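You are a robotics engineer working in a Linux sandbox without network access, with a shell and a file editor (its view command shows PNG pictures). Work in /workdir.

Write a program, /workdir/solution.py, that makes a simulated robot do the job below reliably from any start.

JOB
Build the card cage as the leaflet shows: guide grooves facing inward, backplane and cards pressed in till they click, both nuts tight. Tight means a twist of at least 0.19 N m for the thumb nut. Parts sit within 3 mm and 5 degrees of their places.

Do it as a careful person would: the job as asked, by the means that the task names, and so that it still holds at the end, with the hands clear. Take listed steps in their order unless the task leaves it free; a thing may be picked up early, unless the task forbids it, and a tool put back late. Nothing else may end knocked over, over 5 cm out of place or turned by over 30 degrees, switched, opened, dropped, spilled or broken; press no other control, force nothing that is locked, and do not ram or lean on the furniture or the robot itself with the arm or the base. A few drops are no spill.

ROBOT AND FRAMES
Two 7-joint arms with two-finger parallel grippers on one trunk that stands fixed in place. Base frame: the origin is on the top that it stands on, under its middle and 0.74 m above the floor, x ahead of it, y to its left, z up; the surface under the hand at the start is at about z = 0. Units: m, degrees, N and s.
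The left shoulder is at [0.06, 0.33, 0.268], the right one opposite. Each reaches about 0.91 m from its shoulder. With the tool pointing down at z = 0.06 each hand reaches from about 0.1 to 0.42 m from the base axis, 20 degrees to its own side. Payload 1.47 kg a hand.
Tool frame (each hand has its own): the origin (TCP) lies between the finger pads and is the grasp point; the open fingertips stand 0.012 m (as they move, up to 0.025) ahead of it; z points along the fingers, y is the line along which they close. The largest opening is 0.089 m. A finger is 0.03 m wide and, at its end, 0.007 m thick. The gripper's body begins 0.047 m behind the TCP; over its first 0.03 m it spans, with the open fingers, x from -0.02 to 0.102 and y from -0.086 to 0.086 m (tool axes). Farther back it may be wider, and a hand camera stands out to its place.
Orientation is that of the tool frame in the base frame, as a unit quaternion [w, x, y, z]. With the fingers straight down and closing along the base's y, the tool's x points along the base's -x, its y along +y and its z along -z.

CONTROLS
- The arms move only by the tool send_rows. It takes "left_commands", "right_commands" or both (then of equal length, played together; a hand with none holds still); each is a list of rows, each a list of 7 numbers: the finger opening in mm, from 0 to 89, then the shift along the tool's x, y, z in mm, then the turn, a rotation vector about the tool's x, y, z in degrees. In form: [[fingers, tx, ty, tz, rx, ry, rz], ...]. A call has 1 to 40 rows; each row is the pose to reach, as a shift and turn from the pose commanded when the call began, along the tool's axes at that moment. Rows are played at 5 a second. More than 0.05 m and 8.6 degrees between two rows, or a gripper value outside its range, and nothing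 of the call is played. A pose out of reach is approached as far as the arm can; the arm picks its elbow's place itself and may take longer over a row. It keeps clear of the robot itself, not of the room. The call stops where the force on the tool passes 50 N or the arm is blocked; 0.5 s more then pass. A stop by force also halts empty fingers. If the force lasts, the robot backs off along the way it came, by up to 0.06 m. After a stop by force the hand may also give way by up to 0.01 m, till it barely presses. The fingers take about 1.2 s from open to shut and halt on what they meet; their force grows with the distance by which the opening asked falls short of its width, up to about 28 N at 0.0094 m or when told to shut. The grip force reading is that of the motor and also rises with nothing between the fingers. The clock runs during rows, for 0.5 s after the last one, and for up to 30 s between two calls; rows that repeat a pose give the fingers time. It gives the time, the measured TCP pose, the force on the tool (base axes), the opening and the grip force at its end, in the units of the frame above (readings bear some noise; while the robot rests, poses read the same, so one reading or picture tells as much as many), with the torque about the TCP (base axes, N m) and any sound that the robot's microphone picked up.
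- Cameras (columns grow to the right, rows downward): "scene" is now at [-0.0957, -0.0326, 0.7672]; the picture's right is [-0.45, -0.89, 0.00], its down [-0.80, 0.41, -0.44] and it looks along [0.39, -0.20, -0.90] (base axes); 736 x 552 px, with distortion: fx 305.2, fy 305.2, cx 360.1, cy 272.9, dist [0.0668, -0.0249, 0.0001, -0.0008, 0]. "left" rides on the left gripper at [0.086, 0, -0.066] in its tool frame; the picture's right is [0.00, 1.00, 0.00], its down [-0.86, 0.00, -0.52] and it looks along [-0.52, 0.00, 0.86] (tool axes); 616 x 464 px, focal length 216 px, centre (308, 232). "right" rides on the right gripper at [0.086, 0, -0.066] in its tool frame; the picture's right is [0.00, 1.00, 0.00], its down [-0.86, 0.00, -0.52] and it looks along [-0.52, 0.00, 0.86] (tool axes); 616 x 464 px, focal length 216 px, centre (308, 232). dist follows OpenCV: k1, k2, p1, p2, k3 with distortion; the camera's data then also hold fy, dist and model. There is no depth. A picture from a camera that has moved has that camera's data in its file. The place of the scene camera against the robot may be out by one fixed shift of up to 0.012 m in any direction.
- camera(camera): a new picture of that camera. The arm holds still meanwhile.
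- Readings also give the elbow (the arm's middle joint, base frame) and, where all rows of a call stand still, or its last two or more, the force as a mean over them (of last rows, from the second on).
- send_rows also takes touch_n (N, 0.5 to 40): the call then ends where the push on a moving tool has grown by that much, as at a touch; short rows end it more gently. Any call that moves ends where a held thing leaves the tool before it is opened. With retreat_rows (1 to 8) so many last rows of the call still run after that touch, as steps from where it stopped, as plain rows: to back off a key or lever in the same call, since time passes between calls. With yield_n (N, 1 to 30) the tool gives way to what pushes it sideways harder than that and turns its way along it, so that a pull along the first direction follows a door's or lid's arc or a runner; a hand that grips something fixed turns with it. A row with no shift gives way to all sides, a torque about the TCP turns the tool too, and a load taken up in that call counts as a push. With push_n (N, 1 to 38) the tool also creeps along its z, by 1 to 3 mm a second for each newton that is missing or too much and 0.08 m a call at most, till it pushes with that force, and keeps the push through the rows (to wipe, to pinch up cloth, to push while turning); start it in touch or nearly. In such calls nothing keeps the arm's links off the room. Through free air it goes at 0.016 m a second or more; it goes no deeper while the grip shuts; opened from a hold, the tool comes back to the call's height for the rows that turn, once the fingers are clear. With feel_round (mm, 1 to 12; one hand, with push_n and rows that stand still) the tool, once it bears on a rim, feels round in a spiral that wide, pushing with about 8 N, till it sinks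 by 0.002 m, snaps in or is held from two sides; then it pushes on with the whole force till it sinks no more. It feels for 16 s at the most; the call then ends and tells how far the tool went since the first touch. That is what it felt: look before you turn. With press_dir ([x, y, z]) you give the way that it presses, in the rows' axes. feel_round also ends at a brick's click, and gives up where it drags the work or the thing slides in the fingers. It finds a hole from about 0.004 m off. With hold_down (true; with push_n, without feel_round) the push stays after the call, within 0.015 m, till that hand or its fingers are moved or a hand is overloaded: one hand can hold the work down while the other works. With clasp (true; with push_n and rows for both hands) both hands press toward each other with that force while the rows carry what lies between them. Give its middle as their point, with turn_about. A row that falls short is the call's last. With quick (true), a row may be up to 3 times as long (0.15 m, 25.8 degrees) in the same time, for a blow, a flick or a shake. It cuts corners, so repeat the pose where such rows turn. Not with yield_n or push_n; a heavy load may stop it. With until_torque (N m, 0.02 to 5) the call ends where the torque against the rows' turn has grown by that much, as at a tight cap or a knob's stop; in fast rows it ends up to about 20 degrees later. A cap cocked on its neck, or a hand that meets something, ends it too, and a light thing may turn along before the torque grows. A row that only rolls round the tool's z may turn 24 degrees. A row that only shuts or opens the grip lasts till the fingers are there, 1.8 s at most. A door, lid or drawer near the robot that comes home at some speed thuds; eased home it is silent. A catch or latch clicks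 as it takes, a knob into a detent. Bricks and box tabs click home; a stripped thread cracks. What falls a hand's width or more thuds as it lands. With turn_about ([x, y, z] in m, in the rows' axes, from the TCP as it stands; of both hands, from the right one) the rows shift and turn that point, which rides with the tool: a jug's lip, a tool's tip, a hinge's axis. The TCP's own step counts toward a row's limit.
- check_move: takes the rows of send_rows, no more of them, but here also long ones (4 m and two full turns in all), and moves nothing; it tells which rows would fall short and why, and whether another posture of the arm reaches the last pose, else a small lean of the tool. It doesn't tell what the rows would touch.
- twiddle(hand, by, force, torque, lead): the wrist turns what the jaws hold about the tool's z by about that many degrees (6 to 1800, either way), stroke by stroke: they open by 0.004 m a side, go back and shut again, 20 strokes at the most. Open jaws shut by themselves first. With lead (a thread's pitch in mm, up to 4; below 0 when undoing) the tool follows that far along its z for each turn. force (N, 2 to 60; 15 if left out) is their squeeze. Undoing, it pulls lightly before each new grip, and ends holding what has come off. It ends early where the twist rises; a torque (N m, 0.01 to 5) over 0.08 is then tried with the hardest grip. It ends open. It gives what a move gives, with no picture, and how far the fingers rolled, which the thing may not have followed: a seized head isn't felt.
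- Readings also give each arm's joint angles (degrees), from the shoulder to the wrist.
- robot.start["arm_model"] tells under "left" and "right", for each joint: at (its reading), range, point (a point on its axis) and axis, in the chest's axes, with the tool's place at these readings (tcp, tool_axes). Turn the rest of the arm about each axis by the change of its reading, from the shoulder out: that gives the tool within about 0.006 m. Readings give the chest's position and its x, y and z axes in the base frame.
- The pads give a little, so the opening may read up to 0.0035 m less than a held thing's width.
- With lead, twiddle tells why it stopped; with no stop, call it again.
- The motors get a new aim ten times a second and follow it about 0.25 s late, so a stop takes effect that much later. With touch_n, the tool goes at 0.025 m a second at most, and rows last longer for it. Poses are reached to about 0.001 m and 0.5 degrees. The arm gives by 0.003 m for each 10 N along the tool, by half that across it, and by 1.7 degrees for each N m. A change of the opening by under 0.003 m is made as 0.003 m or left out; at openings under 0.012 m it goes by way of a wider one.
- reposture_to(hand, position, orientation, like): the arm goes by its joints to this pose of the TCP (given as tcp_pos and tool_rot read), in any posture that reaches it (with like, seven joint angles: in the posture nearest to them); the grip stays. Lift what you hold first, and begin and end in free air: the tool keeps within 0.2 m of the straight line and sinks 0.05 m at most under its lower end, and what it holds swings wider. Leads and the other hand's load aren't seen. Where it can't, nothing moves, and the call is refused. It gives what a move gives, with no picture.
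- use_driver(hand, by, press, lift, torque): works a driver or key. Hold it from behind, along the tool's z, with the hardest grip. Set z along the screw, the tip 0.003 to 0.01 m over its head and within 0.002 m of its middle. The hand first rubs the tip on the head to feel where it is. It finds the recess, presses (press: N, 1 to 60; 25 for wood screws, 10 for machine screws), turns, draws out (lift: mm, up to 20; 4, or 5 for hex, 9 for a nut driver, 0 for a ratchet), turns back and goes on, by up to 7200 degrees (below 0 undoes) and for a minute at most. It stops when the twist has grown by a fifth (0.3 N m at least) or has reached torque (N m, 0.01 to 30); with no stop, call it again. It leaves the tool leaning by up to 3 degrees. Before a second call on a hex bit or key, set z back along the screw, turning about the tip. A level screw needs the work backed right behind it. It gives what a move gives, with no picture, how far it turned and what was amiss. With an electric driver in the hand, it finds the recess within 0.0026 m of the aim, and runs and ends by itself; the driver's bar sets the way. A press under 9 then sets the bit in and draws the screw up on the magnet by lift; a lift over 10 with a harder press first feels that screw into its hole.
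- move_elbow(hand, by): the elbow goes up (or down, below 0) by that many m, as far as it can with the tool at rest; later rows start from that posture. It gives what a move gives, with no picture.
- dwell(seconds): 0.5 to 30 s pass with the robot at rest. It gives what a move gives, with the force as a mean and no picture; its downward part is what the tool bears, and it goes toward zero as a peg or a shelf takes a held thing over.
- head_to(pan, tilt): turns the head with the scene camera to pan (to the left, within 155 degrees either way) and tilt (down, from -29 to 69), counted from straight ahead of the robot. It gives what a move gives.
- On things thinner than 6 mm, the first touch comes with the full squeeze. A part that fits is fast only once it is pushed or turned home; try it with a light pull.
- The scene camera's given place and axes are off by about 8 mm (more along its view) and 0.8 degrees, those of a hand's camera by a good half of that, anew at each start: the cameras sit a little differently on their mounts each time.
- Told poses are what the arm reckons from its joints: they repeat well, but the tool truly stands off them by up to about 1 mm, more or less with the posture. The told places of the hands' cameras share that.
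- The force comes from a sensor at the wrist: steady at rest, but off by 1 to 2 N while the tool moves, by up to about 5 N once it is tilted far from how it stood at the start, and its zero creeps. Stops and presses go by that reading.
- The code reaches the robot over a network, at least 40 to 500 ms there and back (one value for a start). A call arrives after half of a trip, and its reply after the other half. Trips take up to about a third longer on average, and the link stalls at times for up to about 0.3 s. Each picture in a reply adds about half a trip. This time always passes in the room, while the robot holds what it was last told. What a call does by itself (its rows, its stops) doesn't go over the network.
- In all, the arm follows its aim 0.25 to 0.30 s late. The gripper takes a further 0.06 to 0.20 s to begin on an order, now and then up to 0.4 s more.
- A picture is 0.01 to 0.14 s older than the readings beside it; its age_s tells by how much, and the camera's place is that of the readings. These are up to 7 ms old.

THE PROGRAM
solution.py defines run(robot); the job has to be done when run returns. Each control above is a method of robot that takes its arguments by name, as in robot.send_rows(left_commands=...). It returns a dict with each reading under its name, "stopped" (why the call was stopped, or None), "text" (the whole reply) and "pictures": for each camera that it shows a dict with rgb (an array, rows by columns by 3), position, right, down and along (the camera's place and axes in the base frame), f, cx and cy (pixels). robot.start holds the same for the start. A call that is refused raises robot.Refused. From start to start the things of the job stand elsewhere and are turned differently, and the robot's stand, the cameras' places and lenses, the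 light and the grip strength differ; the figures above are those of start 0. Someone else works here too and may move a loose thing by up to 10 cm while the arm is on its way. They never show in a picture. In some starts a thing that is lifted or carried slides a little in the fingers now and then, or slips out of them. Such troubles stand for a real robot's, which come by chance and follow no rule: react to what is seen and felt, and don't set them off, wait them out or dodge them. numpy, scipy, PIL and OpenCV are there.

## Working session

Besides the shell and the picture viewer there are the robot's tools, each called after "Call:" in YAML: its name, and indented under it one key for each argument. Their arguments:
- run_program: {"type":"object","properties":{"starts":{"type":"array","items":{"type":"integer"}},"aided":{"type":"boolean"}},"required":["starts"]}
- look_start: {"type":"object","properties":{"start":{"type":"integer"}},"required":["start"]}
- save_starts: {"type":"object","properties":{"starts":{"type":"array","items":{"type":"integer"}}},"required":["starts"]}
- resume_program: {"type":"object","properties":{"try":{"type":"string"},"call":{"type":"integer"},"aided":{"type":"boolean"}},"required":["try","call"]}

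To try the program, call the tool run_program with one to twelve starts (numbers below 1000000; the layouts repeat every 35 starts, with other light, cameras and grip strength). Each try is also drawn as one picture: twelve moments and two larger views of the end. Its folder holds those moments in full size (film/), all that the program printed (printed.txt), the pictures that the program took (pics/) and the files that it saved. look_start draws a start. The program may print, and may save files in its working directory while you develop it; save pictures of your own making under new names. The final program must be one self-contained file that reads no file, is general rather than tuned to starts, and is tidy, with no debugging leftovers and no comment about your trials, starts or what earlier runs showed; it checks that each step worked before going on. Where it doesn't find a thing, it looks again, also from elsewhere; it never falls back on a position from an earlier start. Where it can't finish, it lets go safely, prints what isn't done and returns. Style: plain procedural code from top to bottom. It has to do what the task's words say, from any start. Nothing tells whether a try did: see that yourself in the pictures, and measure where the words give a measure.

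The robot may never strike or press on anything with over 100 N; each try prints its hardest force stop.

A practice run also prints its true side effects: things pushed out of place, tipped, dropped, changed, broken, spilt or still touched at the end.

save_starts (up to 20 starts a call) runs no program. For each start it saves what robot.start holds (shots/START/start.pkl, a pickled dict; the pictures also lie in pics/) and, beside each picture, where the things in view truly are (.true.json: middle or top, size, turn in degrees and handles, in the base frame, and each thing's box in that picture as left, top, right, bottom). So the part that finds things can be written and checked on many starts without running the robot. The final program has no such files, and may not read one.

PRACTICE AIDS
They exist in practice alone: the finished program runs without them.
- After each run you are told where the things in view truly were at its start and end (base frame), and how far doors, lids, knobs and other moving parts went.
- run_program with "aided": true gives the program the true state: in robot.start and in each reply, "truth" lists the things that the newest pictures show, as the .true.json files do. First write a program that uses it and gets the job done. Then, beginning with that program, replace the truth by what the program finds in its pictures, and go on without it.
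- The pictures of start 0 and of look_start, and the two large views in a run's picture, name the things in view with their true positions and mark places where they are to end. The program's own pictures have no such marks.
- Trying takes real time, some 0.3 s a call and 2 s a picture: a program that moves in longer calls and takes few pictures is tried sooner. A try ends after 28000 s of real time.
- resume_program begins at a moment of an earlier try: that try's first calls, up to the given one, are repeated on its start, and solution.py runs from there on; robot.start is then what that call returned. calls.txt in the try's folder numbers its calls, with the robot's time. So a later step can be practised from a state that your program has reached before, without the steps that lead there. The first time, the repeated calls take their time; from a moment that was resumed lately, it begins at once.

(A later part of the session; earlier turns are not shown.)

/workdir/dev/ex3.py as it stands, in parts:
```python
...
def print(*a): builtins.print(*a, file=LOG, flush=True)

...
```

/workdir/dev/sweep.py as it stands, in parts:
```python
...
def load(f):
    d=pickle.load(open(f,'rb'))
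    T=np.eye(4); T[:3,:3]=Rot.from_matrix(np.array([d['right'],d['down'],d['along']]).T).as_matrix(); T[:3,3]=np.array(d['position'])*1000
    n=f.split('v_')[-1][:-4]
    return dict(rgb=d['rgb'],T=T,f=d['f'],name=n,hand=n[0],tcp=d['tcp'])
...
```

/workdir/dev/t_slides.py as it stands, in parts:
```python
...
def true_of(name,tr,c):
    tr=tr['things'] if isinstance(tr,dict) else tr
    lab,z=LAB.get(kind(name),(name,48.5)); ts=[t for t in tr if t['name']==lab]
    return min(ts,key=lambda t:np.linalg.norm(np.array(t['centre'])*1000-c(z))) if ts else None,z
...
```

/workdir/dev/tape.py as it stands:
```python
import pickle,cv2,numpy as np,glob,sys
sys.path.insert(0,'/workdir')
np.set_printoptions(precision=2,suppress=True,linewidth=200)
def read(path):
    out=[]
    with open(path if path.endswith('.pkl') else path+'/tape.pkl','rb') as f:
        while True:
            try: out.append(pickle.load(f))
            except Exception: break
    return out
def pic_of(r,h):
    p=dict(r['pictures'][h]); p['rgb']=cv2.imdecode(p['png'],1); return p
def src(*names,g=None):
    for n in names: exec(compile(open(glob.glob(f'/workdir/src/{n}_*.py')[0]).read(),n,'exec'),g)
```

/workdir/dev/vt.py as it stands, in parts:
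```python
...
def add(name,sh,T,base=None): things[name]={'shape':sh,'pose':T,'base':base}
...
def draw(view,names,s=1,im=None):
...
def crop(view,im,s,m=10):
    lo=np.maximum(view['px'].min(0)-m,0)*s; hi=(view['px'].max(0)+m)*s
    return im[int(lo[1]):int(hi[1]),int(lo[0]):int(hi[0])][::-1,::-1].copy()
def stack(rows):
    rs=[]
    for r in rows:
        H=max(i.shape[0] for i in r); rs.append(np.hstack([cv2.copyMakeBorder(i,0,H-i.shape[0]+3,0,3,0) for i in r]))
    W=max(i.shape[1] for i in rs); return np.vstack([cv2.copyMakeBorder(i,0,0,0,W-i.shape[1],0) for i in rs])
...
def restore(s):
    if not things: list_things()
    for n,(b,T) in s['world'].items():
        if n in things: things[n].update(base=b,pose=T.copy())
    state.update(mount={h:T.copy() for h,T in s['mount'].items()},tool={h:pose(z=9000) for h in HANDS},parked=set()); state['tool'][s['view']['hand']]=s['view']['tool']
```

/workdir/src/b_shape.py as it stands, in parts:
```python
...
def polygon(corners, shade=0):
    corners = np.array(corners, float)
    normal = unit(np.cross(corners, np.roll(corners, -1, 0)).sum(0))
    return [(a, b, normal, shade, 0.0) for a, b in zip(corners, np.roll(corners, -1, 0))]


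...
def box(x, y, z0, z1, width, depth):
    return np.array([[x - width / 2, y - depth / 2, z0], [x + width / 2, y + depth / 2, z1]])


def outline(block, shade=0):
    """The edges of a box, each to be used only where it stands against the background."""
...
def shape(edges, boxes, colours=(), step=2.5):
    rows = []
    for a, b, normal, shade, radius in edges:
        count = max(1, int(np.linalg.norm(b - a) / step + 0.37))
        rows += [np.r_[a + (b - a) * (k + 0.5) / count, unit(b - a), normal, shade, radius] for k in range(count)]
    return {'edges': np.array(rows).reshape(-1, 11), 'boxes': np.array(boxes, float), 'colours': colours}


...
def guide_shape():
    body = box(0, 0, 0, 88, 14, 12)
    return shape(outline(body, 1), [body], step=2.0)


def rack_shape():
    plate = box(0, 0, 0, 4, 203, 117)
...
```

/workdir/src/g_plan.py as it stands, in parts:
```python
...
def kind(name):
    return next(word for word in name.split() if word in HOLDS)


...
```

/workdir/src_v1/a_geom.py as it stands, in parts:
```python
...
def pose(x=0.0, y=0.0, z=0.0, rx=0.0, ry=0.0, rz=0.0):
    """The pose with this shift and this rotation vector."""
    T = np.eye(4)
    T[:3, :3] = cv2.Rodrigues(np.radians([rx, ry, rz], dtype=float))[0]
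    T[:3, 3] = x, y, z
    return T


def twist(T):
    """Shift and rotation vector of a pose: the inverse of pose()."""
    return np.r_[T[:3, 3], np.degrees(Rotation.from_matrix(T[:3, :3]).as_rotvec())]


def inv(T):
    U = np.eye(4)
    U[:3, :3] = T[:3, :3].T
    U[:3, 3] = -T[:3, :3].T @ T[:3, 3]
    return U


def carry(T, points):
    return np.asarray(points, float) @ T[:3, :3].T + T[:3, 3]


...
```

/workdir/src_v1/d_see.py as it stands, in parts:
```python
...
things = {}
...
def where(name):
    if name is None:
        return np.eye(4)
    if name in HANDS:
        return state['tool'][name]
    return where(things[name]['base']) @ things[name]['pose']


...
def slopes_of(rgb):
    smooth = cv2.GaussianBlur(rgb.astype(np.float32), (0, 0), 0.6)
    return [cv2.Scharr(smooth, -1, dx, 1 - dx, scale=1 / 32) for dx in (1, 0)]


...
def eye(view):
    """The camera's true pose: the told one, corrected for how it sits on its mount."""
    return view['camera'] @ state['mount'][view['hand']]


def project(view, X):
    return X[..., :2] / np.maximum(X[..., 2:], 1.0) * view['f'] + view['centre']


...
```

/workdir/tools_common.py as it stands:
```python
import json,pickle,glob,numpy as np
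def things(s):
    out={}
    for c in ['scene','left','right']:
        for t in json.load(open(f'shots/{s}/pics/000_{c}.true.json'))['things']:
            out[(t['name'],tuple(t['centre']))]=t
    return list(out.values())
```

```bash
cd /workdir && cat src/j_work.py && cat dev/tap.py && cat build.py && cat dev/vt.py && cat dev/lg.sh
```

```text
# ---------------------------------------------------------------- the steps of the job
# For each kind of part: its height; how far above its seat it meets the cage; below which height it is caught
# and may be pushed on; how far above the seat it is let down to; and below which height it counts as in.

FITS = {'backplane': (15, 14.5, 10, -1, 4), 'guide': (88, 19.5, 20, -2, 2.5), 'card': (97, 67, 63.5, -1, 4),
        'bar': (12, 25, 21.5, 13.5, 17.5), 'nut': (14, 13, 0, 3, 10)}
NUDGES = ((0, 0), (0, 0), (0, 1), (0, -1), (1, 0), (-1, 0), (1.3, 1.3), (-1.3, -1.3), (1.3, -1.3), (-1.3, 1.3))


def has_hold(hand):
    return -3.5 < gap_of(hand) - state['way']['width'] < 2.5


def check_hold(hand):
    if not has_hold(hand):
        raise RuntimeError(f'the {hand} hand has no proper hold')


def tool_for(hand, T):
    """The pose of the tool that brings its load to this pose."""
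    return T @ inv(things[load_of(hand)]['pose'])


def choose_way(name):
    """Plans how to bring the part to its seat: directly or, if it lies badly, to a better spot first."""
    goals, lift = [where('cage') @ T for T in seats(name)], max(FITS[kind(name)][3], 0)
    way = plan(name, goals, lift)
    if way['cost'] > 80 and not things[name]['base']:
        way = min(way, plan_relay(name, goals, lift), key=lambda choice: choice['cost'])
    if way['cost'] == np.inf:
        raise RuntimeError(f'no hand can bring the {name} to its seat')
    _log('PLAN', name, way['hand'], round(way['cost']), twist(way['grip']), bearing(way['hand'], way['start']), bearing(way['hand'], way['goal']), way.get('relay', ''))
    state['way'] = {**way, 'seat': inv(where('cage')) @ way['goal']}
    put(name, way['start'], things[name]['base'])
    return way['hand'], way['grip'], way['width']


def fetch(name):
    """Comes down on the part from above, grips it and lifts it."""
    base = things[name]['base']
    for _ in range(4):
        hand, grip, width = choose_way(name)
        go(hand, raised(where(name) @ grip, hand_blocks(width + CLEARANCE)))
        if base or is_in_place(name, look(hand)):
            break
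    things[name]['tried'].append((hand, state['way']['number']))
    hover = FITS[kind(name)][0] + 12 - carry(grip, [(x, 0, fingertip(width)) for x in (-15, 15)])[:, 2].min()
    move(hand, raised(where(name) @ grip, hand_blocks(width + CLEARANCE)), gap=width + CLEARANCE)
    if move(hand, moved(where(name) @ grip, (0, 0, hover)), rests=1):
        raise RuntimeError(f'the fingers met something at the {name}')
    view = look(hand)
    if refit(base or name, view, 3) < 0.5 or (base and refit_rider(name, view, (0.5, 0.5, 0.3, 0.3, 0.3, 0.5)) < 0.4):
        raise RuntimeError(f'the {name} is not where it was')
    T = where(name) @ grip
    if move(hand, moved(T, (0, 0, hover - 4)), T, rests=1, touch=5):
        if where(hand)[2, 3] > T[2, 3] + 2:
            raise RuntimeError(f'the fingers met something at the {name}')
        move(hand, moved(aim_of(hand), (0, 0, 1.2)))
    x, _, z, _, tip, _ = twist(inv(where(hand)) @ T)
    move(hand, gap=0)
    check_hold(hand)
    things[name].update(base=hand, pose=pose(x, 0, z, 0, tip, 0) @ inv(grip), origin=(base, things[name]['pose']))
    rise(hand)
    check_hold(hand)


def let_go(hand, base, T):
    """Opens the fingers and draws them up from the part, which then stands at this pose on the base."""
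    move(hand, gap=state['way']['width'] + CLEARANCE)
    things[load_of(hand)].update(base=base, pose=T)
    move(hand, moved(aim_of(hand), (0, 0, 6)), moved(aim_of(hand), (0, 0, 34)), rests=1)


def set_down(hand, base, T):
    """Lowers the load to this pose on the base, outside the cage."""
    go(hand, raised(tool_for(hand, where(base) @ T), loaded_hand(hand)))
    check_hold(hand)
    refit_load(hand, look(hand))
    goal = tool_for(hand, where(base) @ T)
    move(hand, raised(goal, loaded_hand(hand), 100 if base else 30))
    move(hand, moved(goal, (0, 0, -1)), touch=8)
    let_go(hand, base, T)
    rise(hand)


def way_in(name, height):
    """The poses, counted from its seat, through which a part goes in; a card goes one corner first."""
    if kind(name) != 'card':
        return [pose(z=height + 5)]
    corner = pose(0, 50, 9)
    steps = ((-1.6, 4, 4), (-1.6, -4, 4), (0.9, -4, 4), (0.9, -5, 2), (0.9, -6, 0), (0, -10, 0))
    return [pose(0, y, height + z) @ corner @ pose(rx=-tilt) @ inv(corner) for y, z, tilt in steps]


def let_in(hand, name, seat):
    """Lines the part up over its seat and lets it down, trying a little to the sides where it catches."""
    _, entry, caught, depth, inside = FITS[kind(name)]
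    for nudge in NUDGES:
        move(hand, tool_for(hand, where('cage') @ seat @ pose(z=entry + 11)), rests=2)
        view = look(hand)
        if refit('cage', view, 1.5) < 0.5:
            raise RuntimeError('the cage is not where it was')
        check_hold(hand)
        refit_load(hand, view)
        state['tare'] = sensed(hand, 'wrist_force')
        goal = where('cage') @ seat @ pose(*nudge)
        move(hand, *[tool_for(hand, goal @ T) for T in way_in(name, entry) + [pose(z=depth)]], touch=3.5)
        for push in (6, 9):
            height = (inv(goal) @ where(name))[2, 3]
            if inside < height < caught:
                _log('   push on', name, twist(inv(goal) @ where(name)))
                move(hand, moved(aim_of(hand), (0, 0, depth - height)), touch=push)
        _log('   let in', name, nudge, twist(inv(goal) @ where(name)))
        if (inv(goal) @ where(name))[2, 3] < inside:
            return
        move(hand, moved(aim_of(hand), (0, 0, 4)))
    raise RuntimeError(f'the {name} does not go in')


def press(hand, name):
    """Pushes the part down ever harder, giving way sideways, till it clicks."""
    start = aim_of(hand)
    for push in (10, 18, 24, 29, 34, 38, 42):
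        if state['clicks'] == 0:
            x, y, z = sensed(hand, 'wrist_force') - state['tare']
            move(hand, moved(aim_of(hand), (0.15 * x, 0.15 * y, (z - push) / 2.7)), rests=2)
            _log('   press', push, twist(inv(where('cage') @ state['way']['seat']) @ where(name)))
    move(hand, moved(start, where(hand)[:3, 3] - start[:3, 3]))
    if state['clicks'] == 0:
        raise RuntimeError(f'the {name} does not click')


def place(hand, name):
    """Carries the load to the cage and puts it into its seat."""
    seat = state['way']['seat']
    for _ in range(4):
        go(hand, raised(tool_for(hand, where('cage') @ seat), loaded_hand(hand)))
        check_hold(hand)
        view = look(hand)
        if is_in_place('cage', view):
            break
    refit_load(hand, view)
    move(hand, raised(tool_for(hand, where('cage') @ seat), loaded_hand(hand)))
    state['clicks'] = 0
    let_in(hand, name, seat)
    if kind(name) in ('backplane', 'card'):
        press(hand, name)
    let_go(hand, 'cage', seat @ pose(z=6.5 * (name in NUTS)))
    view = look(hand)
    refit('cage', view, 1.5)
    seated = things[name]['pose']
    match = refit_rider(name, view, (1, 1, 1, 0.7, 0.7, 0.7))
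    things[name]['pose'] = seated
    rise(hand)


def plan_twist(name):
    """The hand and pose from which the nut can be turned through a whole stroke."""
    room, (x, y, z) = obstacles(name), where(name)[:3, 3]
    choices = []
    for hand in HANDS:
        for roll in range(-160, 11, 10):
            T = downward(x, y, z + 3 + fingertip(25), bearing(hand, where(name))[1] + 180 - roll)
            cost = max(strain(hand, T @ pose(rz=turn), 39, room) for turn in range(0, 151, 30))
            choices.append((cost + 10 * (hand in state['parked']), hand, T))
    return min(choices, key=lambda choice: choice[0])


def tighten(name):
    """Turns the nut down till the twist rises."""
    cost, hand, T = plan_twist(name)
    _log('TWIST', name, hand, cost, bearing(hand, T))
    if cost == np.inf:
        raise RuntimeError(f'no hand can turn the {name}')
    grip = inv(where(name)) @ T
    go(hand, raised(T, hand_blocks(39)))
    move(hand, moved(T, (0, 0, 30)), gap=39, rests=2)
    if refit('cage', look(hand), 3) < 0.5:
        raise RuntimeError('the cage is not where it was')
    T = where(name) @ grip
    if move(hand, moved(T, (0, 0, 24)), T, touch=5):
        raise RuntimeError(f'the fingers met something at the {name}')
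    for _ in range(4):
        start = sensed(hand, 'joint angles')[6]
        stop = use('twiddle', hand=hand, by=1800, lead=1.0, torque=0.28)
        state['aim'][hand] = reading(hand)
        things[name]['pose'][2, 3] += (where(hand) @ inv(grip))[2, 3] - where(name)[2, 3]
        _log('   nut height', things[name]['pose'][2, 3])
        if stop:
            break
        back = (start - sensed(hand, 'joint angles')[6]) * MIRROR[hand][6]
        move(hand, aim_of(hand) @ pose(rz=back / 2), aim_of(hand) @ pose(rz=back), gap=39, turn=20)
        move(hand, where(name) @ grip)
    move(hand, gap=39)
    rise(hand)
    view = look(hand)
    refit('cage', view, 3)
    refit_rider(name, view, (0.3, 0.3, 2.5, 0, 0, 0))
    if 'torque' not in stop:
        raise RuntimeError(f'the {name} does not get tight')


def recover(name, failures):
    """Frees the working hand after a step has gone amiss, and finds out where the part and the cage are."""
    hand = next(hand for hand in HANDS if hand not in state['parked'])
    move(hand, rests=4)
    if load_of(hand) and not has_hold(hand):
        _log('LOST', name, twist(where(name)), _error(name))
        look(hand)
        put(name, NOWHERE)
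    if not load_of(hand):
        move(hand, gap=min(max(gap_of(hand) + 8, 26), 89))
    rise(hand)
    distance, direction = bearing(hand, aim_of(hand))
    look_round(hand, np.clip(distance, 260, 480), direction, [0])
    if not is_known(name):
        look_round(hand, np.clip(distance, 260, 480), direction, [120, -120])
        raise ValueError('lost')
    if load_of(hand) and failures % 2 == 0:
        set_down(hand, *things[name]['origin'])


def install(name):
    """Does the step of the leaflet for this part, anew where it goes amiss; tells whether it got done."""
    for failures in range(6):
        try:
            if failures:
                recover(name, failures)
            while things[name]['base'] != 'cage':
                if things[name]['base'] not in HANDS:
                    fetch(name)
                if 'relay' in state['way']:
                    set_down(things[name]['base'], None, state['way']['goal'])
                else:
                    place(things[name]['base'], name)
            if name in NUTS:
                tighten(name)
            return True
        except RuntimeError as trouble:
            print(f'{name}: {trouble}')
            _log('TROUBLE', name, trouble)
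    return False


def begin(robot):
    list_things()
    state.update(robot=robot, clicks=0, parked=set(), tool={}, offsets={hand: [] for hand in HANDS},
                 mount={hand: np.eye(4) for hand in HANDS})
    note_reply(robot.start)
    state.update(aim={hand: reading(hand) for hand in HANDS}, gap={hand: 89 for hand in HANDS})
    for hand in HANDS:
        move(hand, moved(aim_of(hand), (0, 0, max(HIGH - aim_of(hand)[2, 3], 0))))
    survey()


def run(robot):
    begin(robot)
    for name in ['backplane', *GUIDES, *CARDS, 'bar', *NUTS]:
        if things[name]['base'] == 'cage':
            continue
        _snap(name)
        if not install(name):
            print('not done from', name)
            return
    print('done')


# ================================================================ development tap (not part of the final program)
import pickle as _pickle, re as _re, traceback as _tb, time as _time
np.set_printoptions(precision=2, suppress=True, linewidth=200)
_LOG = open('log.txt', 'w'); _D = {'truth': None}
def _log(*a):
    _LOG.write(' '.join(str(tuple(round(float(v), 1) for v in x)) if isinstance(x, tuple) and all(np.isscalar(v) and not isinstance(v, str) for v in x) else str(x) for x in a) + '\n'); _LOG.flush()
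def _strip(r):
    d = {k: v for k, v in r.items() if k != 'pictures'}
    d['pictures'] = {c: {**{k: v for k, v in p.items() if k != 'rgb'}, 'png': cv2.imencode('.png', p['rgb'])[1]} for c, p in (r.get('pictures') or {}).items() if c != 'scene'}
    return d
def _error(name):
    tr = _D['truth']
    if not tr: return ''
    tr = tr['things'] if isinstance(tr, dict) else tr
    k = 'cage' if name == 'cage' else None if name in ('rack', 'holder') else kind(name)
    if k is None: return ''
    label, z = {'cage': ('cage chassis', 64), 'guide': ('card guide', 44), 'backplane': ('backplane', 7.5), 'card': (name, 48.5), 'bar': ('hold-down bar', 6), 'nut': ('thumb nut', 7)}[k]
    T = where(name); c = carry(T, (0, 0, z)); ts = [t for t in tr if t['name'] == label]
    if not ts: return '(unseen)'
    t = min(ts, key=lambda t: np.linalg.norm(np.array(t['centre']) * 1000 - c))
    return f"TRUE-EST {((np.array(t['centre']) * 1000 - c) @ T[:3, :3]).round(1)} yaw {wrap(t['yaw'] + 90 * (k == 'bar') - yaw_of(T)):.1f} tilt {t.get('tilt')}"
def _snap(label):
    _log(f'==== {label} at call {state["robot"].n}')
    _pickle.dump(({k: v for k, v in state.items() if k not in ('robot', 'reply')}, {n: {k: v for k, v in t.items() if k != 'shape'} for n, t in things.items()}), open(f'snap_{state["robot"].n}.pkl', 'wb'))
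class _Tap:
    def __init__(self, robot):
        self._r = robot; self.start = robot.start; self.Refused = robot.Refused; self.n = _RESUME[1] if _RESUME else 0
        self.f = open('tape.pkl', 'wb'); _pickle.dump(('start', {}, _strip(robot.start)), self.f)
    def __getattr__(self, name):
        def f(**a):
            try:
                r = getattr(self._r, name)(**a)
            except self.Refused as e:
                _pickle.dump((name, a, str(e)), self.f); self.f.flush(); _log(f'  [{self.n}] {name} REFUSED', e); raise
            self.n += 1
            if r.get('truth') is not None and name == 'camera': _D['truth'] = r['truth']
            d = _strip(r)
            if name == 'camera': d['world'] = {n: (t['base'], t['pose'].copy()) for n, t in things.items()}, dict(state.get('mount', {}))
            _pickle.dump((name, a, d), self.f); self.f.flush()
            h = a.get('hand') or a.get('camera') or ('left' if 'left_commands' in a else 'right')
            if h + '_tcp_pos' in r and name != 'check_move':
                x = ' | '.join(l for l in r['text'].split('\n') if not _re.match(r'(time_s|left_|right_|chest|head pan|left joints|right joints|stops so)', l))
                o = {k: v for k, v in a.items() if k in ('touch_n', 'by', 'torque', 'until_torque', 'push_n')}
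                _log(f"  [{self.n}] {r['time_s']:.0f}s {name[:4]} {h[0]} {o or ''} p={np.array(r[h + '_tcp_pos']) * 1000} F={r[h + '_wrist_force']} M={r[h + '_moment']} g={r[h + '_finger_gap'] * 1000:.1f} {('STOP ' + r['stopped'][:90]) if r['stopped'] else ''} {x[:170] if not r['stopped'] else x.replace(r['stopped'], '')[:170]}")
            else:
                _log(f'  [{self.n}] {name} {h}', r['text'][:200] if name == 'check_move' else '')
            return r
        return f
_run = run
def _resumed(robot):
    st, th = _pickle.load(open(f'/workdir/runs/{_RESUME[0]}/snap_{_RESUME[1]}.pkl', 'rb'))
    list_things(); state.update(st, robot=robot)
    for n, t in th.items(): things.setdefault(n, {}).update(t)
    reply = robot.start if 'left_tcp_pos' in robot.start else robot.dwell(seconds=0.5)
    note_reply(reply)
def run(robot):
    t = _time.process_time()
    if _RESUME: globals()['begin'] = _resumed
    try:
        _run(_Tap(robot))
    except Exception:
        _log(_tb.format_exc()); print(_tb.format_exc()[-300:])
    _log('cpu', _time.process_time() - t)
"""build.py final | dev [run_folder call]"""
import sys,glob,re,py_compile
text=''.join(open(f).read() for f in sorted(glob.glob('/workdir/src/[a-z]_*.py')))
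if sys.argv[1]=='final':
    text=''.join(l for l in text.splitlines(True) if not re.match(r'\s*_(log|snap)\(',l))
else:
    text+=f"\n_RESUME = {(sys.argv[2], int(sys.argv[3])) if len(sys.argv)>2 else None}\n"+open('/workdir/dev/tap.py').read()
open('/workdir/solution.py','w').write(text); py_compile.compile('/workdir/solution.py',doraise=True)
# offline vision test helpers
from tape import *
import time,os
src(*sorted({os.path.basename(f)[0] for f in glob.glob('/workdir/src/[a-z]_*.py')}),g=globals())
def _error(n): return ''
def _snap(n): pass
LOG=[]
def _log(*a): LOG.append(' '.join(map(str,a)))
from tools_common import things as truth_of
def views_of(d):
    V=[];gap={'left':89,'right':89}
    for n,a,r in read(d):
        if isinstance(r,str): continue
        if n=='camera': V.append(make_view(a['camera'],pic_of(r,a['camera']),gap[a['camera']]))
        elif 'left_finger_gap' in r: gap={h:r[h+'_finger_gap']*1000 for h in HANDS}
    return V
def reset():
    things.clear(); state.update(mount={h:np.eye(4) for h in HANDS},tool={h:np.eye(4) for h in HANDS})
def add(name,sh,T,base=None): things[name]={'shape':sh,'pose':T,'base':base}
def truth(s):
    tt=truth_of(s); out={}
    P=lambda t:pose(t['centre'][0]*1000,t['centre'][1]*1000,0,rz=t['yaw'])
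    g=[t for t in tt if t['name']=='card guide']; out['nuts']=[P(t) for t in tt if t['name']=='thumb nut']
    for t in tt:
        k={'cage chassis':'cage','backplane':'board','hold-down bar':'bar'}.get(t['name'])
        if k: out[k]=P(t)@pose(rz=90*(k=='bar'))
        if t['name']=='blue card': out['rack']=P(t)@pose(-66)
    yaw=g[0]['yaw']; L=np.array([inv(pose(rz=yaw))@P(t) for t in g])[:,:2,3]; out['holder']=pose(rz=yaw)@pose(*(L.max(0)+L.min(0))/2)
    return out
def draw(view,names,s=1,im=None):
    im=cv2.resize(view['rgb'][:,:,::-1],None,fx=s,fy=s,interpolation=cv2.INTER_CUBIC) if im is None else im; allp=[]
    for n in names:
        sm=visible_edges(n,view)
        if not len(sm[0]): continue
        w,o,_,_=trace(view,where(n),sm,2); ok=((w>0)&(abs(o)<0.9)).any(1); px=project(view,carry(inv(eye(view))@where(n),sm[0])); allp.append(px)
        for u,k in zip(px,ok): cv2.circle(im,tuple(((u+0.5)*s*16-8).astype(int)),10,(0,255,0) if k else (0,0,255),-1,cv2.LINE_AA,4)
    view['px']=np.concatenate(allp) if allp else np.zeros((1,2))
    return im
def crop(view,im,s,m=10):
    lo=np.maximum(view['px'].min(0)-m,0)*s; hi=(view['px'].max(0)+m)*s
    return im[int(lo[1]):int(hi[1]),int(lo[0]):int(hi[0])][::-1,::-1].copy()
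def stack(rows):
    rs=[]
    for r in rows:
        H=max(i.shape[0] for i in r); rs.append(np.hstack([cv2.copyMakeBorder(i,0,H-i.shape[0]+3,0,3,0) for i in r]))
    W=max(i.shape[1] for i in rs); return np.vstack([cv2.copyMakeBorder(i,0,0,0,W-i.shape[1],0) for i in rs])
def old_view(f,gap=89):
    d=pickle.load(open(f,'rb')); h={'l':'left','r':'right'}[f.split('v_')[-1][0]]
    d.setdefault('cx',308); d.setdefault('cy',232); return make_view(h,d,gap)
def mount9():
    D=pickle.load(open('/workdir/dev/D9.pkl','rb')); state['mount'].update(left=D['l'].copy(),right=D['r'].copy())
def shots_of(d,pick=None):
    """(call number, view, world, mounts, truth) for each picture of a run"""
    V=[];gap={'left':89,'right':89};k=0;off={h:[] for h in HANDS}
    for n,a,r in read(d):
        if isinstance(r,str): continue
        if n=='camera':
            h=a['camera']
            if pick and not pick(k,r): 
                p=r['pictures'][h]; c=np.eye(4); c[:3,:3]=np.array([p[x] for x in ('right','down','along')]).T; c[:3,3]=np.array(p['position'])*1000
                off[h].append(np.array(last[h+'_tcp_pos'])*1000-(c@inv(MOUNT))[:3,3]); k+=1; continue
            v=make_view(h,pic_of(r,h),gap[h]); off[h].append(np.array(last[h+'_tcp_pos'])*1000-v['tool'][:3,3])
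            if int(d.split('/')[-1][:3])>=15:
                for key in ('camera','tool'): v[key]=moved(v[key],np.mean(off[h][-12:],0))
            V.append(dict(n=k,view=v,world=r['world'][0],mount=r['world'][1],truth=r.get('truth'),run=d))
        elif 'left_finger_gap' in r: gap={h:r[h+'_finger_gap']*1000 for h in HANDS}; last=r
        k+=1
    return V
def restore(s):
    if not things: list_things()
    for n,(b,T) in s['world'].items():
        if n in things: things[n].update(base=b,pose=T.copy())
    state.update(mount={h:T.copy() for h,T in s['mount'].items()},tool={h:pose(z=9000) for h in HANDS},parked=set()); state['tool'][s['view']['hand']]=s['view']['tool']
#!/bin/bash
# lg.sh run 'from label' nlines [all]
if [ -z "$4" ]; then grep -v '^  \[' runs/$1/log.txt | grep -v ' cand '; else cat runs/$1/log.txt; fi | grep -A"$3" -m1 "==== $2" | cut -c1-${W:-165}
```

```bash
cd /workdir && ls dev runs /tmp/*.pkl; cat dev/mk_held.py; cat dev/t_slides.py; ls runs/015* | head -30
```

```text
/tmp/D.pkl
/tmp/W.pkl
/tmp/fing.pkl
/tmp/held.pkl

dev:
D9.pkl
W010.pkl
cal010.pkl
ex1.py
ex2.py
ex3.py
ex4.py
ex5.py
ex6.py
fit_cage.py
fit_rest.py
kin0.py
kin1.py
lg.sh
lib0.py
lib1.py
mk_held.py
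mont.py
pfit.py
probe.py
probe2.py
probe3.py
survey0.py
sweep.py
t_bundle.py
t_find.py
t_fing.py
t_plan.py
t_probe.py
t_resid.py
t_slides.py
t_when.py
tap.py
tape.py
vis0.py
vt.py

runs:
003_start1
004_start0
005_start23
006_start9
007_start9
008_start9
009_start9
010_start0
010_start13
010_start14
010_start15
010_start17
010_start2
010_start23
010_start26
010_start30
010_start31
010_start6
010_start8
011_start9
012_start1
012_start3
012_start6
012_start9
013_start3
013_start9
014_start9
015_start0
015_start10
015_start11
015_start15
015_start17
015_start2
015_start22
015_start29
015_start3
015_start31
015_start6
015_start8
# collects the views with a part in the hand, with the pose noted at gripping
import sys; sys.path.insert(0,'/workdir/dev')
from vt import *
out=[]
for d in sorted(glob.glob(sys.argv[1])):
    first={}; cnt={}
    def pick(k,r):
        held=[x for x,(b,T) in r['world'][0].items() if b in HANDS]
        for x in list(first):
            if x not in held: del first[x]
        if not held: return False
        x=held[0]
        if x not in first: first[x]=r['world'][0][x][1]; cnt[x]=0
        cnt[x]+=1; r['world'][0][x]=(r['world'][0][x][0],first[x])
        return cnt[x]<=2
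    for s in shots_of(d,pick):
        s['name']=next(x for x,(b,T) in s['world'].items() if b in HANDS); del s['view']['slopes']; out.append(s)
pickle.dump(out,open(sys.argv[2],'wb')); print(len(out))
# true in-hand offsets of held parts against the pose noted at gripping
import sys; sys.path.insert(0,'/workdir/dev')
from vt import *
LAB={'guide':('card guide',44),'backplane':('backplane',7.5),'bar':('hold-down bar',6),'nut':('thumb nut',7)}
def true_of(name,tr,c):
    tr=tr['things'] if isinstance(tr,dict) else tr
    lab,z=LAB.get(kind(name),(name,48.5)); ts=[t for t in tr if t['name']==lab]
    return min(ts,key=lambda t:np.linalg.norm(np.array(t['centre'])*1000-c(z))) if ts else None,z
if __name__=='__main__':
  for d in sorted(glob.glob(sys.argv[1])):
    first={}; out=[]; k=0; prev={}
    for n,a,r in read(d):
        if isinstance(r,str): continue
        k+=1
        if n!='camera': continue
        W=r['world'][0]; h=a['camera']; p=r['pictures'][h]
        cam=np.eye(4); cam[:3,:3]=np.array([p[x] for x in ('right','down','along')]).T; cam[:3,3]=np.array(p['position'])*1000; tool=cam@inv(MOUNT)
        held=[x for x,(b,T) in W.items() if b==h]
        for x in list(first):
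            if x not in held: del first[x]; prev.pop(x,None)
        for x in held:
            first.setdefault(x,W[x][1]); T=tool@first[x]
            t,z=true_of(x,r['truth'],lambda z:carry(T,(0,0,z)))
            if t is None: continue
            e=(np.array(t['centre'])*1000-carry(T,(0,0,z)))@tool[:3,:3]; tilt0=np.degrees(np.arccos(min(T[2,2],1)))
            if x not in prev and (np.linalg.norm(e)>2.6 or abs(t['tilt']-tilt0)>1.4) or x in prev and np.linalg.norm(e-prev[x])>2.2:
                out.append(f"{x}@{k-1} {e.round(1)} tilt {t['tilt']}/{tilt0:.0f}")
            prev[x]=e
    print(d[5:],'|'.join(out[:14]))
runs/015_start0:
calls.txt
film
film.png
log.txt
pics
printed.txt
snap_34.pkl
solution.py
tape.pkl

runs/015_start10:
calls.txt
film
film.png
log.txt
pics
printed.txt
snap_107.pkl
snap_124.pkl
snap_141.pkl
snap_158.pkl
snap_175.pkl
snap_210.pkl
snap_236.pkl
snap_269.pkl
snap_290.pkl
snap_312.pkl
snap_329.pkl
snap_34.pkl
```

```bash
cd /workdir && cat > /tmp/t1.py <<'EOF'
import sys; sys.path.insert(0,'/workdir/dev')
from vt import *
H=pickle.load(open('/tmp/held.pkl','rb'))
G=[s for s in H if kind(s['name'])=='guide']
print(len(G))
rows=[];row=[]
import random; random.seed(3)
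def lean_of(s):
    T=s['world'][s['name']][1]; return twist(inv(T)@pose(ry=0))
seen=set()
for s in random.sample(G,len(G)):
    restore(s); v=s['view']; v['slopes']=slopes_of(v['rgb'])
    T=things[s['name']]['pose']; key=tuple(np.round(T[:3,:3],1).ravel()+0.0)
    if key in seen: continue
    seen.add(key)
    S=5
    im=draw(v,[s['name']],S); raw=cv2.resize(v['rgb'][:,:,::-1],None,fx=S,fy=S,interpolation=cv2.INTER_CUBIC)
    row+= [crop(v,raw,S,8),crop(v,im,S,8)]
    print(s['run'],s['n'],s['name'],twist(inv(T)).round(0))
    if len(row)==8: rows.append(row); row=[]
    if len(rows)==2: break
if row: rows.append(row)
im=stack(rows); print(im.shape); cv2.imwrite('pics/h1.png',im)
EOF
python3 /tmp/t1.py
```

```text
164
runs/015_start17 101 guide 3 [  -0.   -0.   92.  127. -127.    0.]
runs/015_start22 249 guide 7 [ -0.  -0.  92. 127. 127.  -0.]
runs/015_start15 610 guide 5 [  -0.   -2.   94. -122.  122.   10.]
runs/015_start2 109 guide 3 [  -0.   -3.   95. -116.  116.   21.]
runs/015_start15 590 guide 4 [  0.   2.  94. 122. 122. -10.]
runs/015_start2 231 guide 4 [ -0. -15.  93. -94. -94. -49.]
runs/015_start2 75 guide 1 [ -3.   0.  95.   0. 160.   0.]
runs/015_start11 153 guide 5 [  -0.    0.   92. -180.    0.    0.]
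(1348, 1792, 3)
```

View /workdir/pics/h1.png

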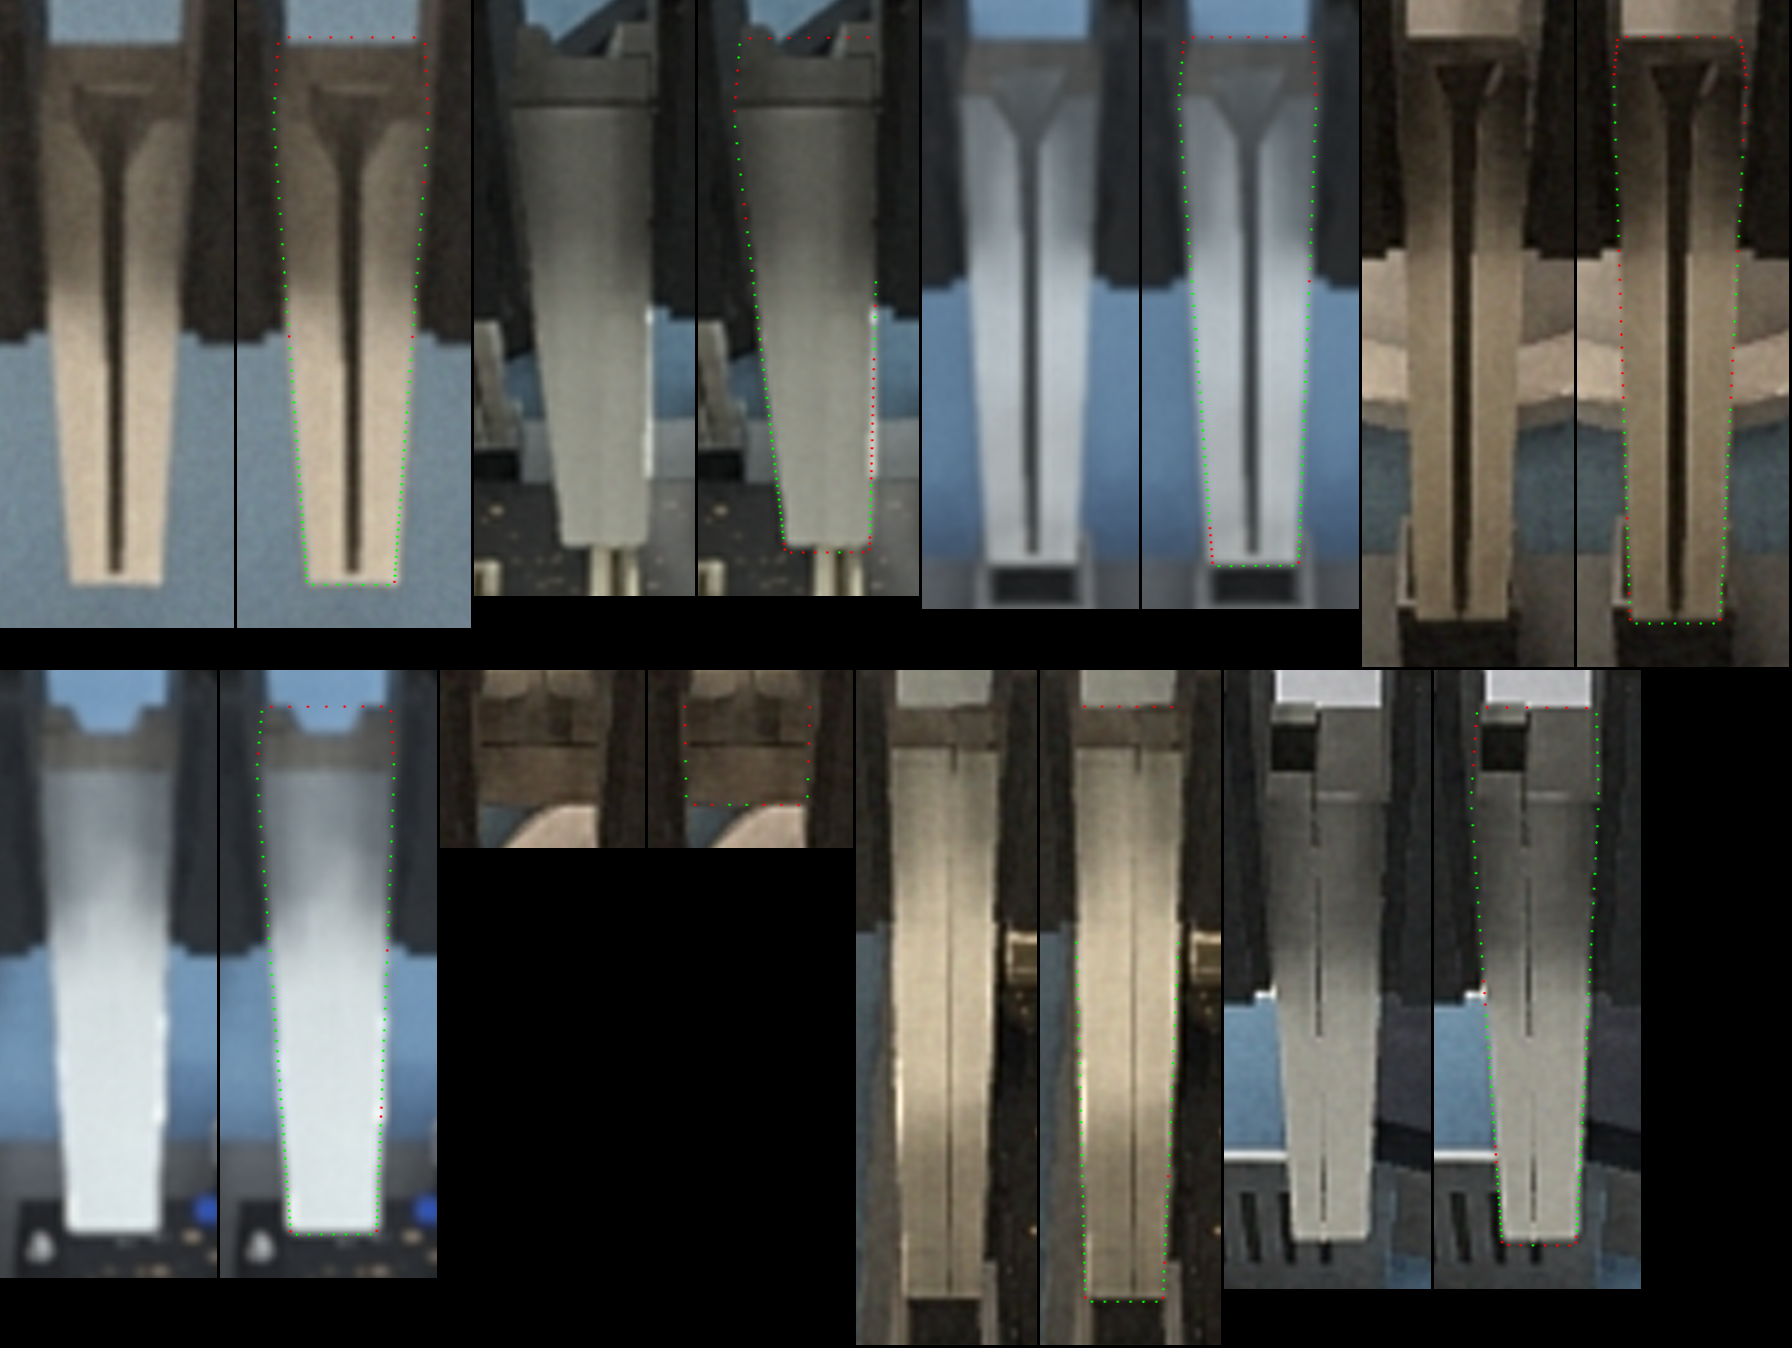

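```bash
cd /workdir && cat > /tmp/t2.py <<'EOF'
import sys; sys.path.insert(0,'/workdir/dev')
from vt import *
H=pickle.load(open('/tmp/held.pkl','rb'))
from collections import defaultdict
def rect(v,T,o,u,w,ru,rw,S):
    a=np.arange(ru[0],ru[1],1/S); b=np.arange(rw[1],rw[0],-1/S)
    P=np.array(o)+a[None,:,None]*np.array(u)+b[:,None,None]*np.array(w)
    px=project(v,carry(inv(eye(v))@T,P)).astype(np.float32)
    return cv2.remap(v['rgb'],px,None,cv2.INTER_CUBIC).astype(np.float32)
acc=defaultdict(list); S=10
for s in H:
    if kind(s['name'])!='guide': continue
    restore(s); v=s['view']; T=where(s['name']); c=carry(inv(T),eye(v)[:3,3])
    if abs(T[2,2])<0.99 or c[2]<140 or c[2]>200 or np.hypot(*c[:2])<60: continue
    key='-y' if c[1]<-50 else '+y' if c[1]>50 else '+x' if c[0]>0 else '-x'
    n={'-y':(0,-1,0),'+y':(0,1,0),'+x':(1,0,0),'-x':(-1,0,0)}[key]; n=np.array(n,float); u=np.cross((0,0,1),n); h=6 if 'y' in key else 7
    top=rect(v,T,(0,0,88),u,-n,(-11,11),(-11,11),S); up=rect(v,T,n*h,u,(0,0,1),(-11,11),(72,92),S); lo=rect(v,T,n*h,u,(0,0,1),(-11,11),(-6,10),S)
    acc[key].append([x/x.mean() for x in (top,up,lo)])
rows=[]
for key,L in acc.items():
    print(key,len(L)); row=[]
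    for i in range(3):
        m=np.mean([l[i] for l in L],0); im=np.clip(m*110,0,255).astype(np.uint8)[:,:,::-1].copy()
        g=np.mean([np.hypot(*[cv2.Scharr(cv2.GaussianBlur(l[i].mean(2),(0,0),2),-1,dx,1-dx) for dx in (1,0)]) for l in L],0); g=cv2.cvtColor(np.clip(g/np.percentile(g,99)*255,0,255).astype(np.uint8),cv2.COLOR_GRAY2BGR)
        for x in (im,g):
            hw=7 if 'y' in key else 6; hd=13-hw
            if i==0: cv2.rectangle(x,((11-hw)*S,(11-hd)*S),((11+hw)*S,(11+hd)*S),(0,0,255),1)
            if i==1: cv2.rectangle(x,((11-hw)*S,4*S),((11+hw)*S,40*S),(0,0,255),1)
            if i==2: cv2.rectangle(x,((11-hw)*S,-5),((11+hw)*S,10*S),(0,0,255),1)
        row+=[im,g]
    rows.append(row)
cv2.imwrite('pics/h2.png',stack(rows))
EOF
python3 /tmp/t2.py
```

```text
-y 81
+y 72
+x 2
```

View /workdir/pics/h2.png

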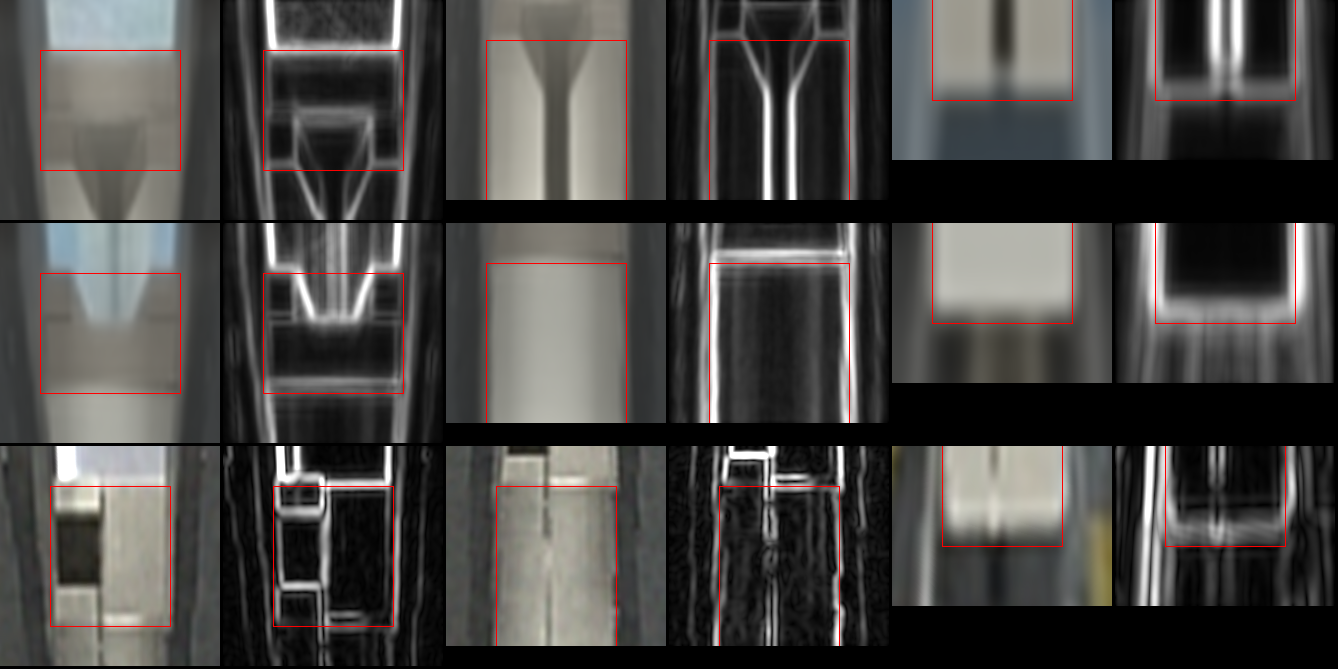

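```bash
cd /workdir && cp -r src src_v2 && python3 - <<'EOF'
import re
p='/workdir/src/b_shape.py'; s=open(p).read()
s=s.replace('''    body = box(0, 0, 0, 88, 14, 12)
    return shape(outline(body, 1), [body], step=2.0)
''','''    body = box(0, 0, 0, 88, 14, 12)
    top = [(x, y, 88) for x, y in ((-7, -6), (-3.9, -6), (-3.9, -1), (3.9, -1), (3.9, -6), (7, -6), (7, 6), (-7, 6))]
    flanks = [edge for edge in outline(body, 1) if min(edge[0][2], edge[1][2]) < 88]
    return shape(flanks + polygon(top), [body], step=2.0)
''')
open(p,'w').write(s)
EOF
cat > /tmp/t3.py <<'EOF'
import sys; sys.path.insert(0,'/workdir/dev')
from vt import *
from t_slides import true_of
from collections import defaultdict
H=pickle.load(open('/tmp/held.pkl','rb'))
E=defaultdict(list)
for s in H:
    restore(s); T=where(s['name']); t,z=true_of(s['name'],s['truth'],lambda z:carry(T,(0,0,z)))
    if t is None: continue
    e=(np.array(t['centre'])*1000-carry(T,(0,0,z)))@s['view']['tool'][:3,:3]
    E[kind(s['name'])].append(np.r_[e,t['tilt']])
for k,v in E.items():
    v=np.array(v); print(k,len(v),'median',np.median(v,0).round(2),'mad',(1.48*np.median(abs(v-np.median(v,0)),0)).round(2))
EOF
python3 /tmp/t3.py
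```

```text
backplane 25 median [ 0.3  -0.18 -0.03  0.  ] mad [0.56 0.28 0.73 0.  ]
guide 164 median [ 0.29 -0.09 -0.6   0.  ] mad [0.54 0.43 0.56 0.  ]
card 51 median [-0.47  0.08  0.02  0.  ] mad [0.56 0.34 0.47 0.  ]
bar 9 median [ 0.3   0.05 -0.84  0.  ] mad [0.17 0.21 1.12 0.  ]
nut 16 median [-0.57 -0.25  0.09  0.  ] mad [  2.03 132.57   2.4    0.  ]
```

```bash
cd /workdir && python3 - <<'EOF'
import sys; sys.path.insert(0,'/workdir/dev')
from vt import *
for t in truth_of(9)[:40]:
    print(t['name'],np.array(t['centre'])*1000,t.get('size'),t.get('yaw'),{k:v for k,v in t.items() if k not in('name','centre','size','yaw','box')})
EOF
W=200 dev/lg.sh 015_start15 'bar' 60 all | grep -v cand | cut -c1-230 | head -48
```

```text
cage chassis [374. 145.  64.] [0.23, 0.136, 0.128] -101.0 {'tilt': 0, 'foot_top_z': [0.0, 0.128]}
card guide [349. 455.  48.] [0.014, 0.012, 0.088] 90.0 {'tilt': 0, 'foot_top_z': [0.004, 0.092]}
card guide [349. 415.  48.] [0.014, 0.012, 0.088] 90.0 {'tilt': 0, 'foot_top_z': [0.004, 0.092]}
card guide [349. 375.  48.] [0.014, 0.012, 0.088] 90.0 {'tilt': 0, 'foot_top_z': [0.004, 0.092]}
card guide [349. 335.  48.] [0.014, 0.012, 0.088] 90.0 {'tilt': 0, 'foot_top_z': [0.004, 0.092]}
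card guide [401. 455.  48.] [0.014, 0.012, 0.088] -90.0 {'tilt': 0, 'foot_top_z': [0.004, 0.092]}
card guide [401. 415.  48.] [0.014, 0.012, 0.088] -90.0 {'tilt': 0, 'foot_top_z': [0.004, 0.092]}
card guide [401. 375.  48.] [0.014, 0.012, 0.088] -90.0 {'tilt': 0, 'foot_top_z': [0.004, 0.092]}
card guide [401. 335.  48.] [0.014, 0.012, 0.088] -90.0 {'tilt': 0, 'foot_top_z': [0.004, 0.092]}
hold-down bar [111. -35.   6.] [0.228, 0.016, 0.012] -88.0 {'tilt': 0, 'foot_top_z': [0.0, 0.012]}
backplane [279. 570.   8.] [0.184, 0.078, 0.015] -154.0 {'tilt': 0, 'foot_top_z': [0.0, 0.015]}
red card [ 345. -122.   53.] [0.02, 0.108, 0.097] -90.0 {'tilt': 0, 'foot_top_z': [0.004, 0.101]}
green card [345. -34.  53.] [0.02, 0.108, 0.097] -90.0 {'tilt': 0, 'foot_top_z': [0.004, 0.101]}
blue card [ 345. -166.   53.] [0.02, 0.108, 0.097] -90.0 {'tilt': 0, 'foot_top_z': [0.004, 0.101]}
yellow card [345. -78.  53.] [0.02, 0.108, 0.097] -90.0 {'tilt': 0, 'foot_top_z': [0.004, 0.101]}
thumb nut [ 307. -319.    7.] [0.025, 0.025, 0.014] 68.0 {'tilt': 0, 'foot_top_z': [0.0, 0.014]}
==== bar at call 761
PLAN bar left 67 [  -0.    -84.9    32.08 -116.4   116.4    20.53] (414.0, -92.5) (258.0, -49.0) 
  [762] 1186s repo l  p=[126.8 -80.4 178.2] F=[-0.4, 0.0, 0.4] M=[0.02, -0.08, -0.01] g=25.9  
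  [763] camera left 
  [764] 1188s send l  p=[126.9 -79.8 178.5] F=[-0.8, 0.1, 0.3] M=[0.02, -0.14, -0.01] g=30.1  
  [765] 1189s send l  p=[127.2 -79.3  52.2] F=[-0.8, 0.2, 0.2] M=[0.0, -0.12, -0.01] g=30.1  
  [766] camera left 
   refit bar 0.86 [-0.36  0.29 -0.26 -0.05  0.    0.02] TRUE-EST [ 0.1 -1.   0.8] yaw 0.0 tilt 0
  [767] 1192s send l {'touch_n': 5} p=[126.4 -79.9  31.6] F=[-0.8, 0.4, 0.7] M=[-0.03, -0.14, 0.01] g=30.1  
  [768] 1194s send l  p=[126.4 -79.9  31.7] F=[-0.6, 0.9, 1.1] M=[-0.05, -0.02, -0.07] g=16.0  
  [769] 1196s send l  p=[126.5 -79.1 182.2] F=[-1.0, 0.0, -0.5] M=[0.04, -0.28, -0.02] g=16.0  
  [770] 1198s repo l  p=[125.3 -85.3 347.8] F=[-0.7, 0.7, 2.1] M=[-0.11, -0.15, 0.01] g=0.0 STOP stopped (left hand): the held thing left the tool; the commanded pose is now the measured  heard: thud,
TROUBLE bar stopped (left hand): the held thing left the tool; the commanded pose is now the measured one
  [771] 1200s send l  p=[124.8 -84.9 345.4] F=[-0.9, 0.3, 1.0] M=[-0.04, -0.15, 0.01] g=0.0  
LOST bar [100.83 -17.87 289.52 -17.09  -2.45  19.24] TRUE-EST [ -74.2   42.6 -290.2] yaw 73.6 tilt 0
  [772] camera left 
  [773] 1202s send l  p=[124.8 -84.9 345.3] F=[-1.0, 0.1, 0.8] M=[-0.01, -0.16, 0.0] g=25.9  
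  [774] 1203s repo l  p=[125.8 -85.2 330.2] F=[-0.9, -0.1, 1.1] M=[0.03, -0.16, 0.01] g=25.9  
  [775] camera left 
  [776] 1207s repo l  p=[125.3 -85.7 330.1] F=[-0.6, 0.1, 1.1] M=[0.0, -0.1, 0.01] g=25.9  
  [777] camera left 
  [778] 1212s repo l  p=[126.  -85.1 370.4] F=[-0.6, 0.4, 0.5] M=[-0.03, -0.11, 0.01] g=25.9  
  [779] 1213s repo l  p=[126.  -85.  370.2] F=[-0.7, 0.2, 0.6] M=[-0.01, -0.12, 0.01] g=25.9  
  [780] 1216s repo l  p=[125.8 -85.8 330.3] F=[-0.6, 0.1, 0.8] M=[0.0, -0.1, 0.01] g=25.9  
  [781] camera left 
Traceback (most recent call last):
  File "solution.py", line 1397, in run
    _run(_Tap(robot))
    ~~~~^^^^^^^^^^^^^
  File "solution.py", line 1330, in run
    if not install(name):
           ~~~~~~~^^^^^^
  File "solution.py", line 1296, in install
    recover(name, failures)
    ~~~~~~~^^^^^^^^^^^^^^^^
  File "solution.py", line 1286, in recover
    raise ValueError('lost')
ValueError: lost

cpu 41.110958853999996
```

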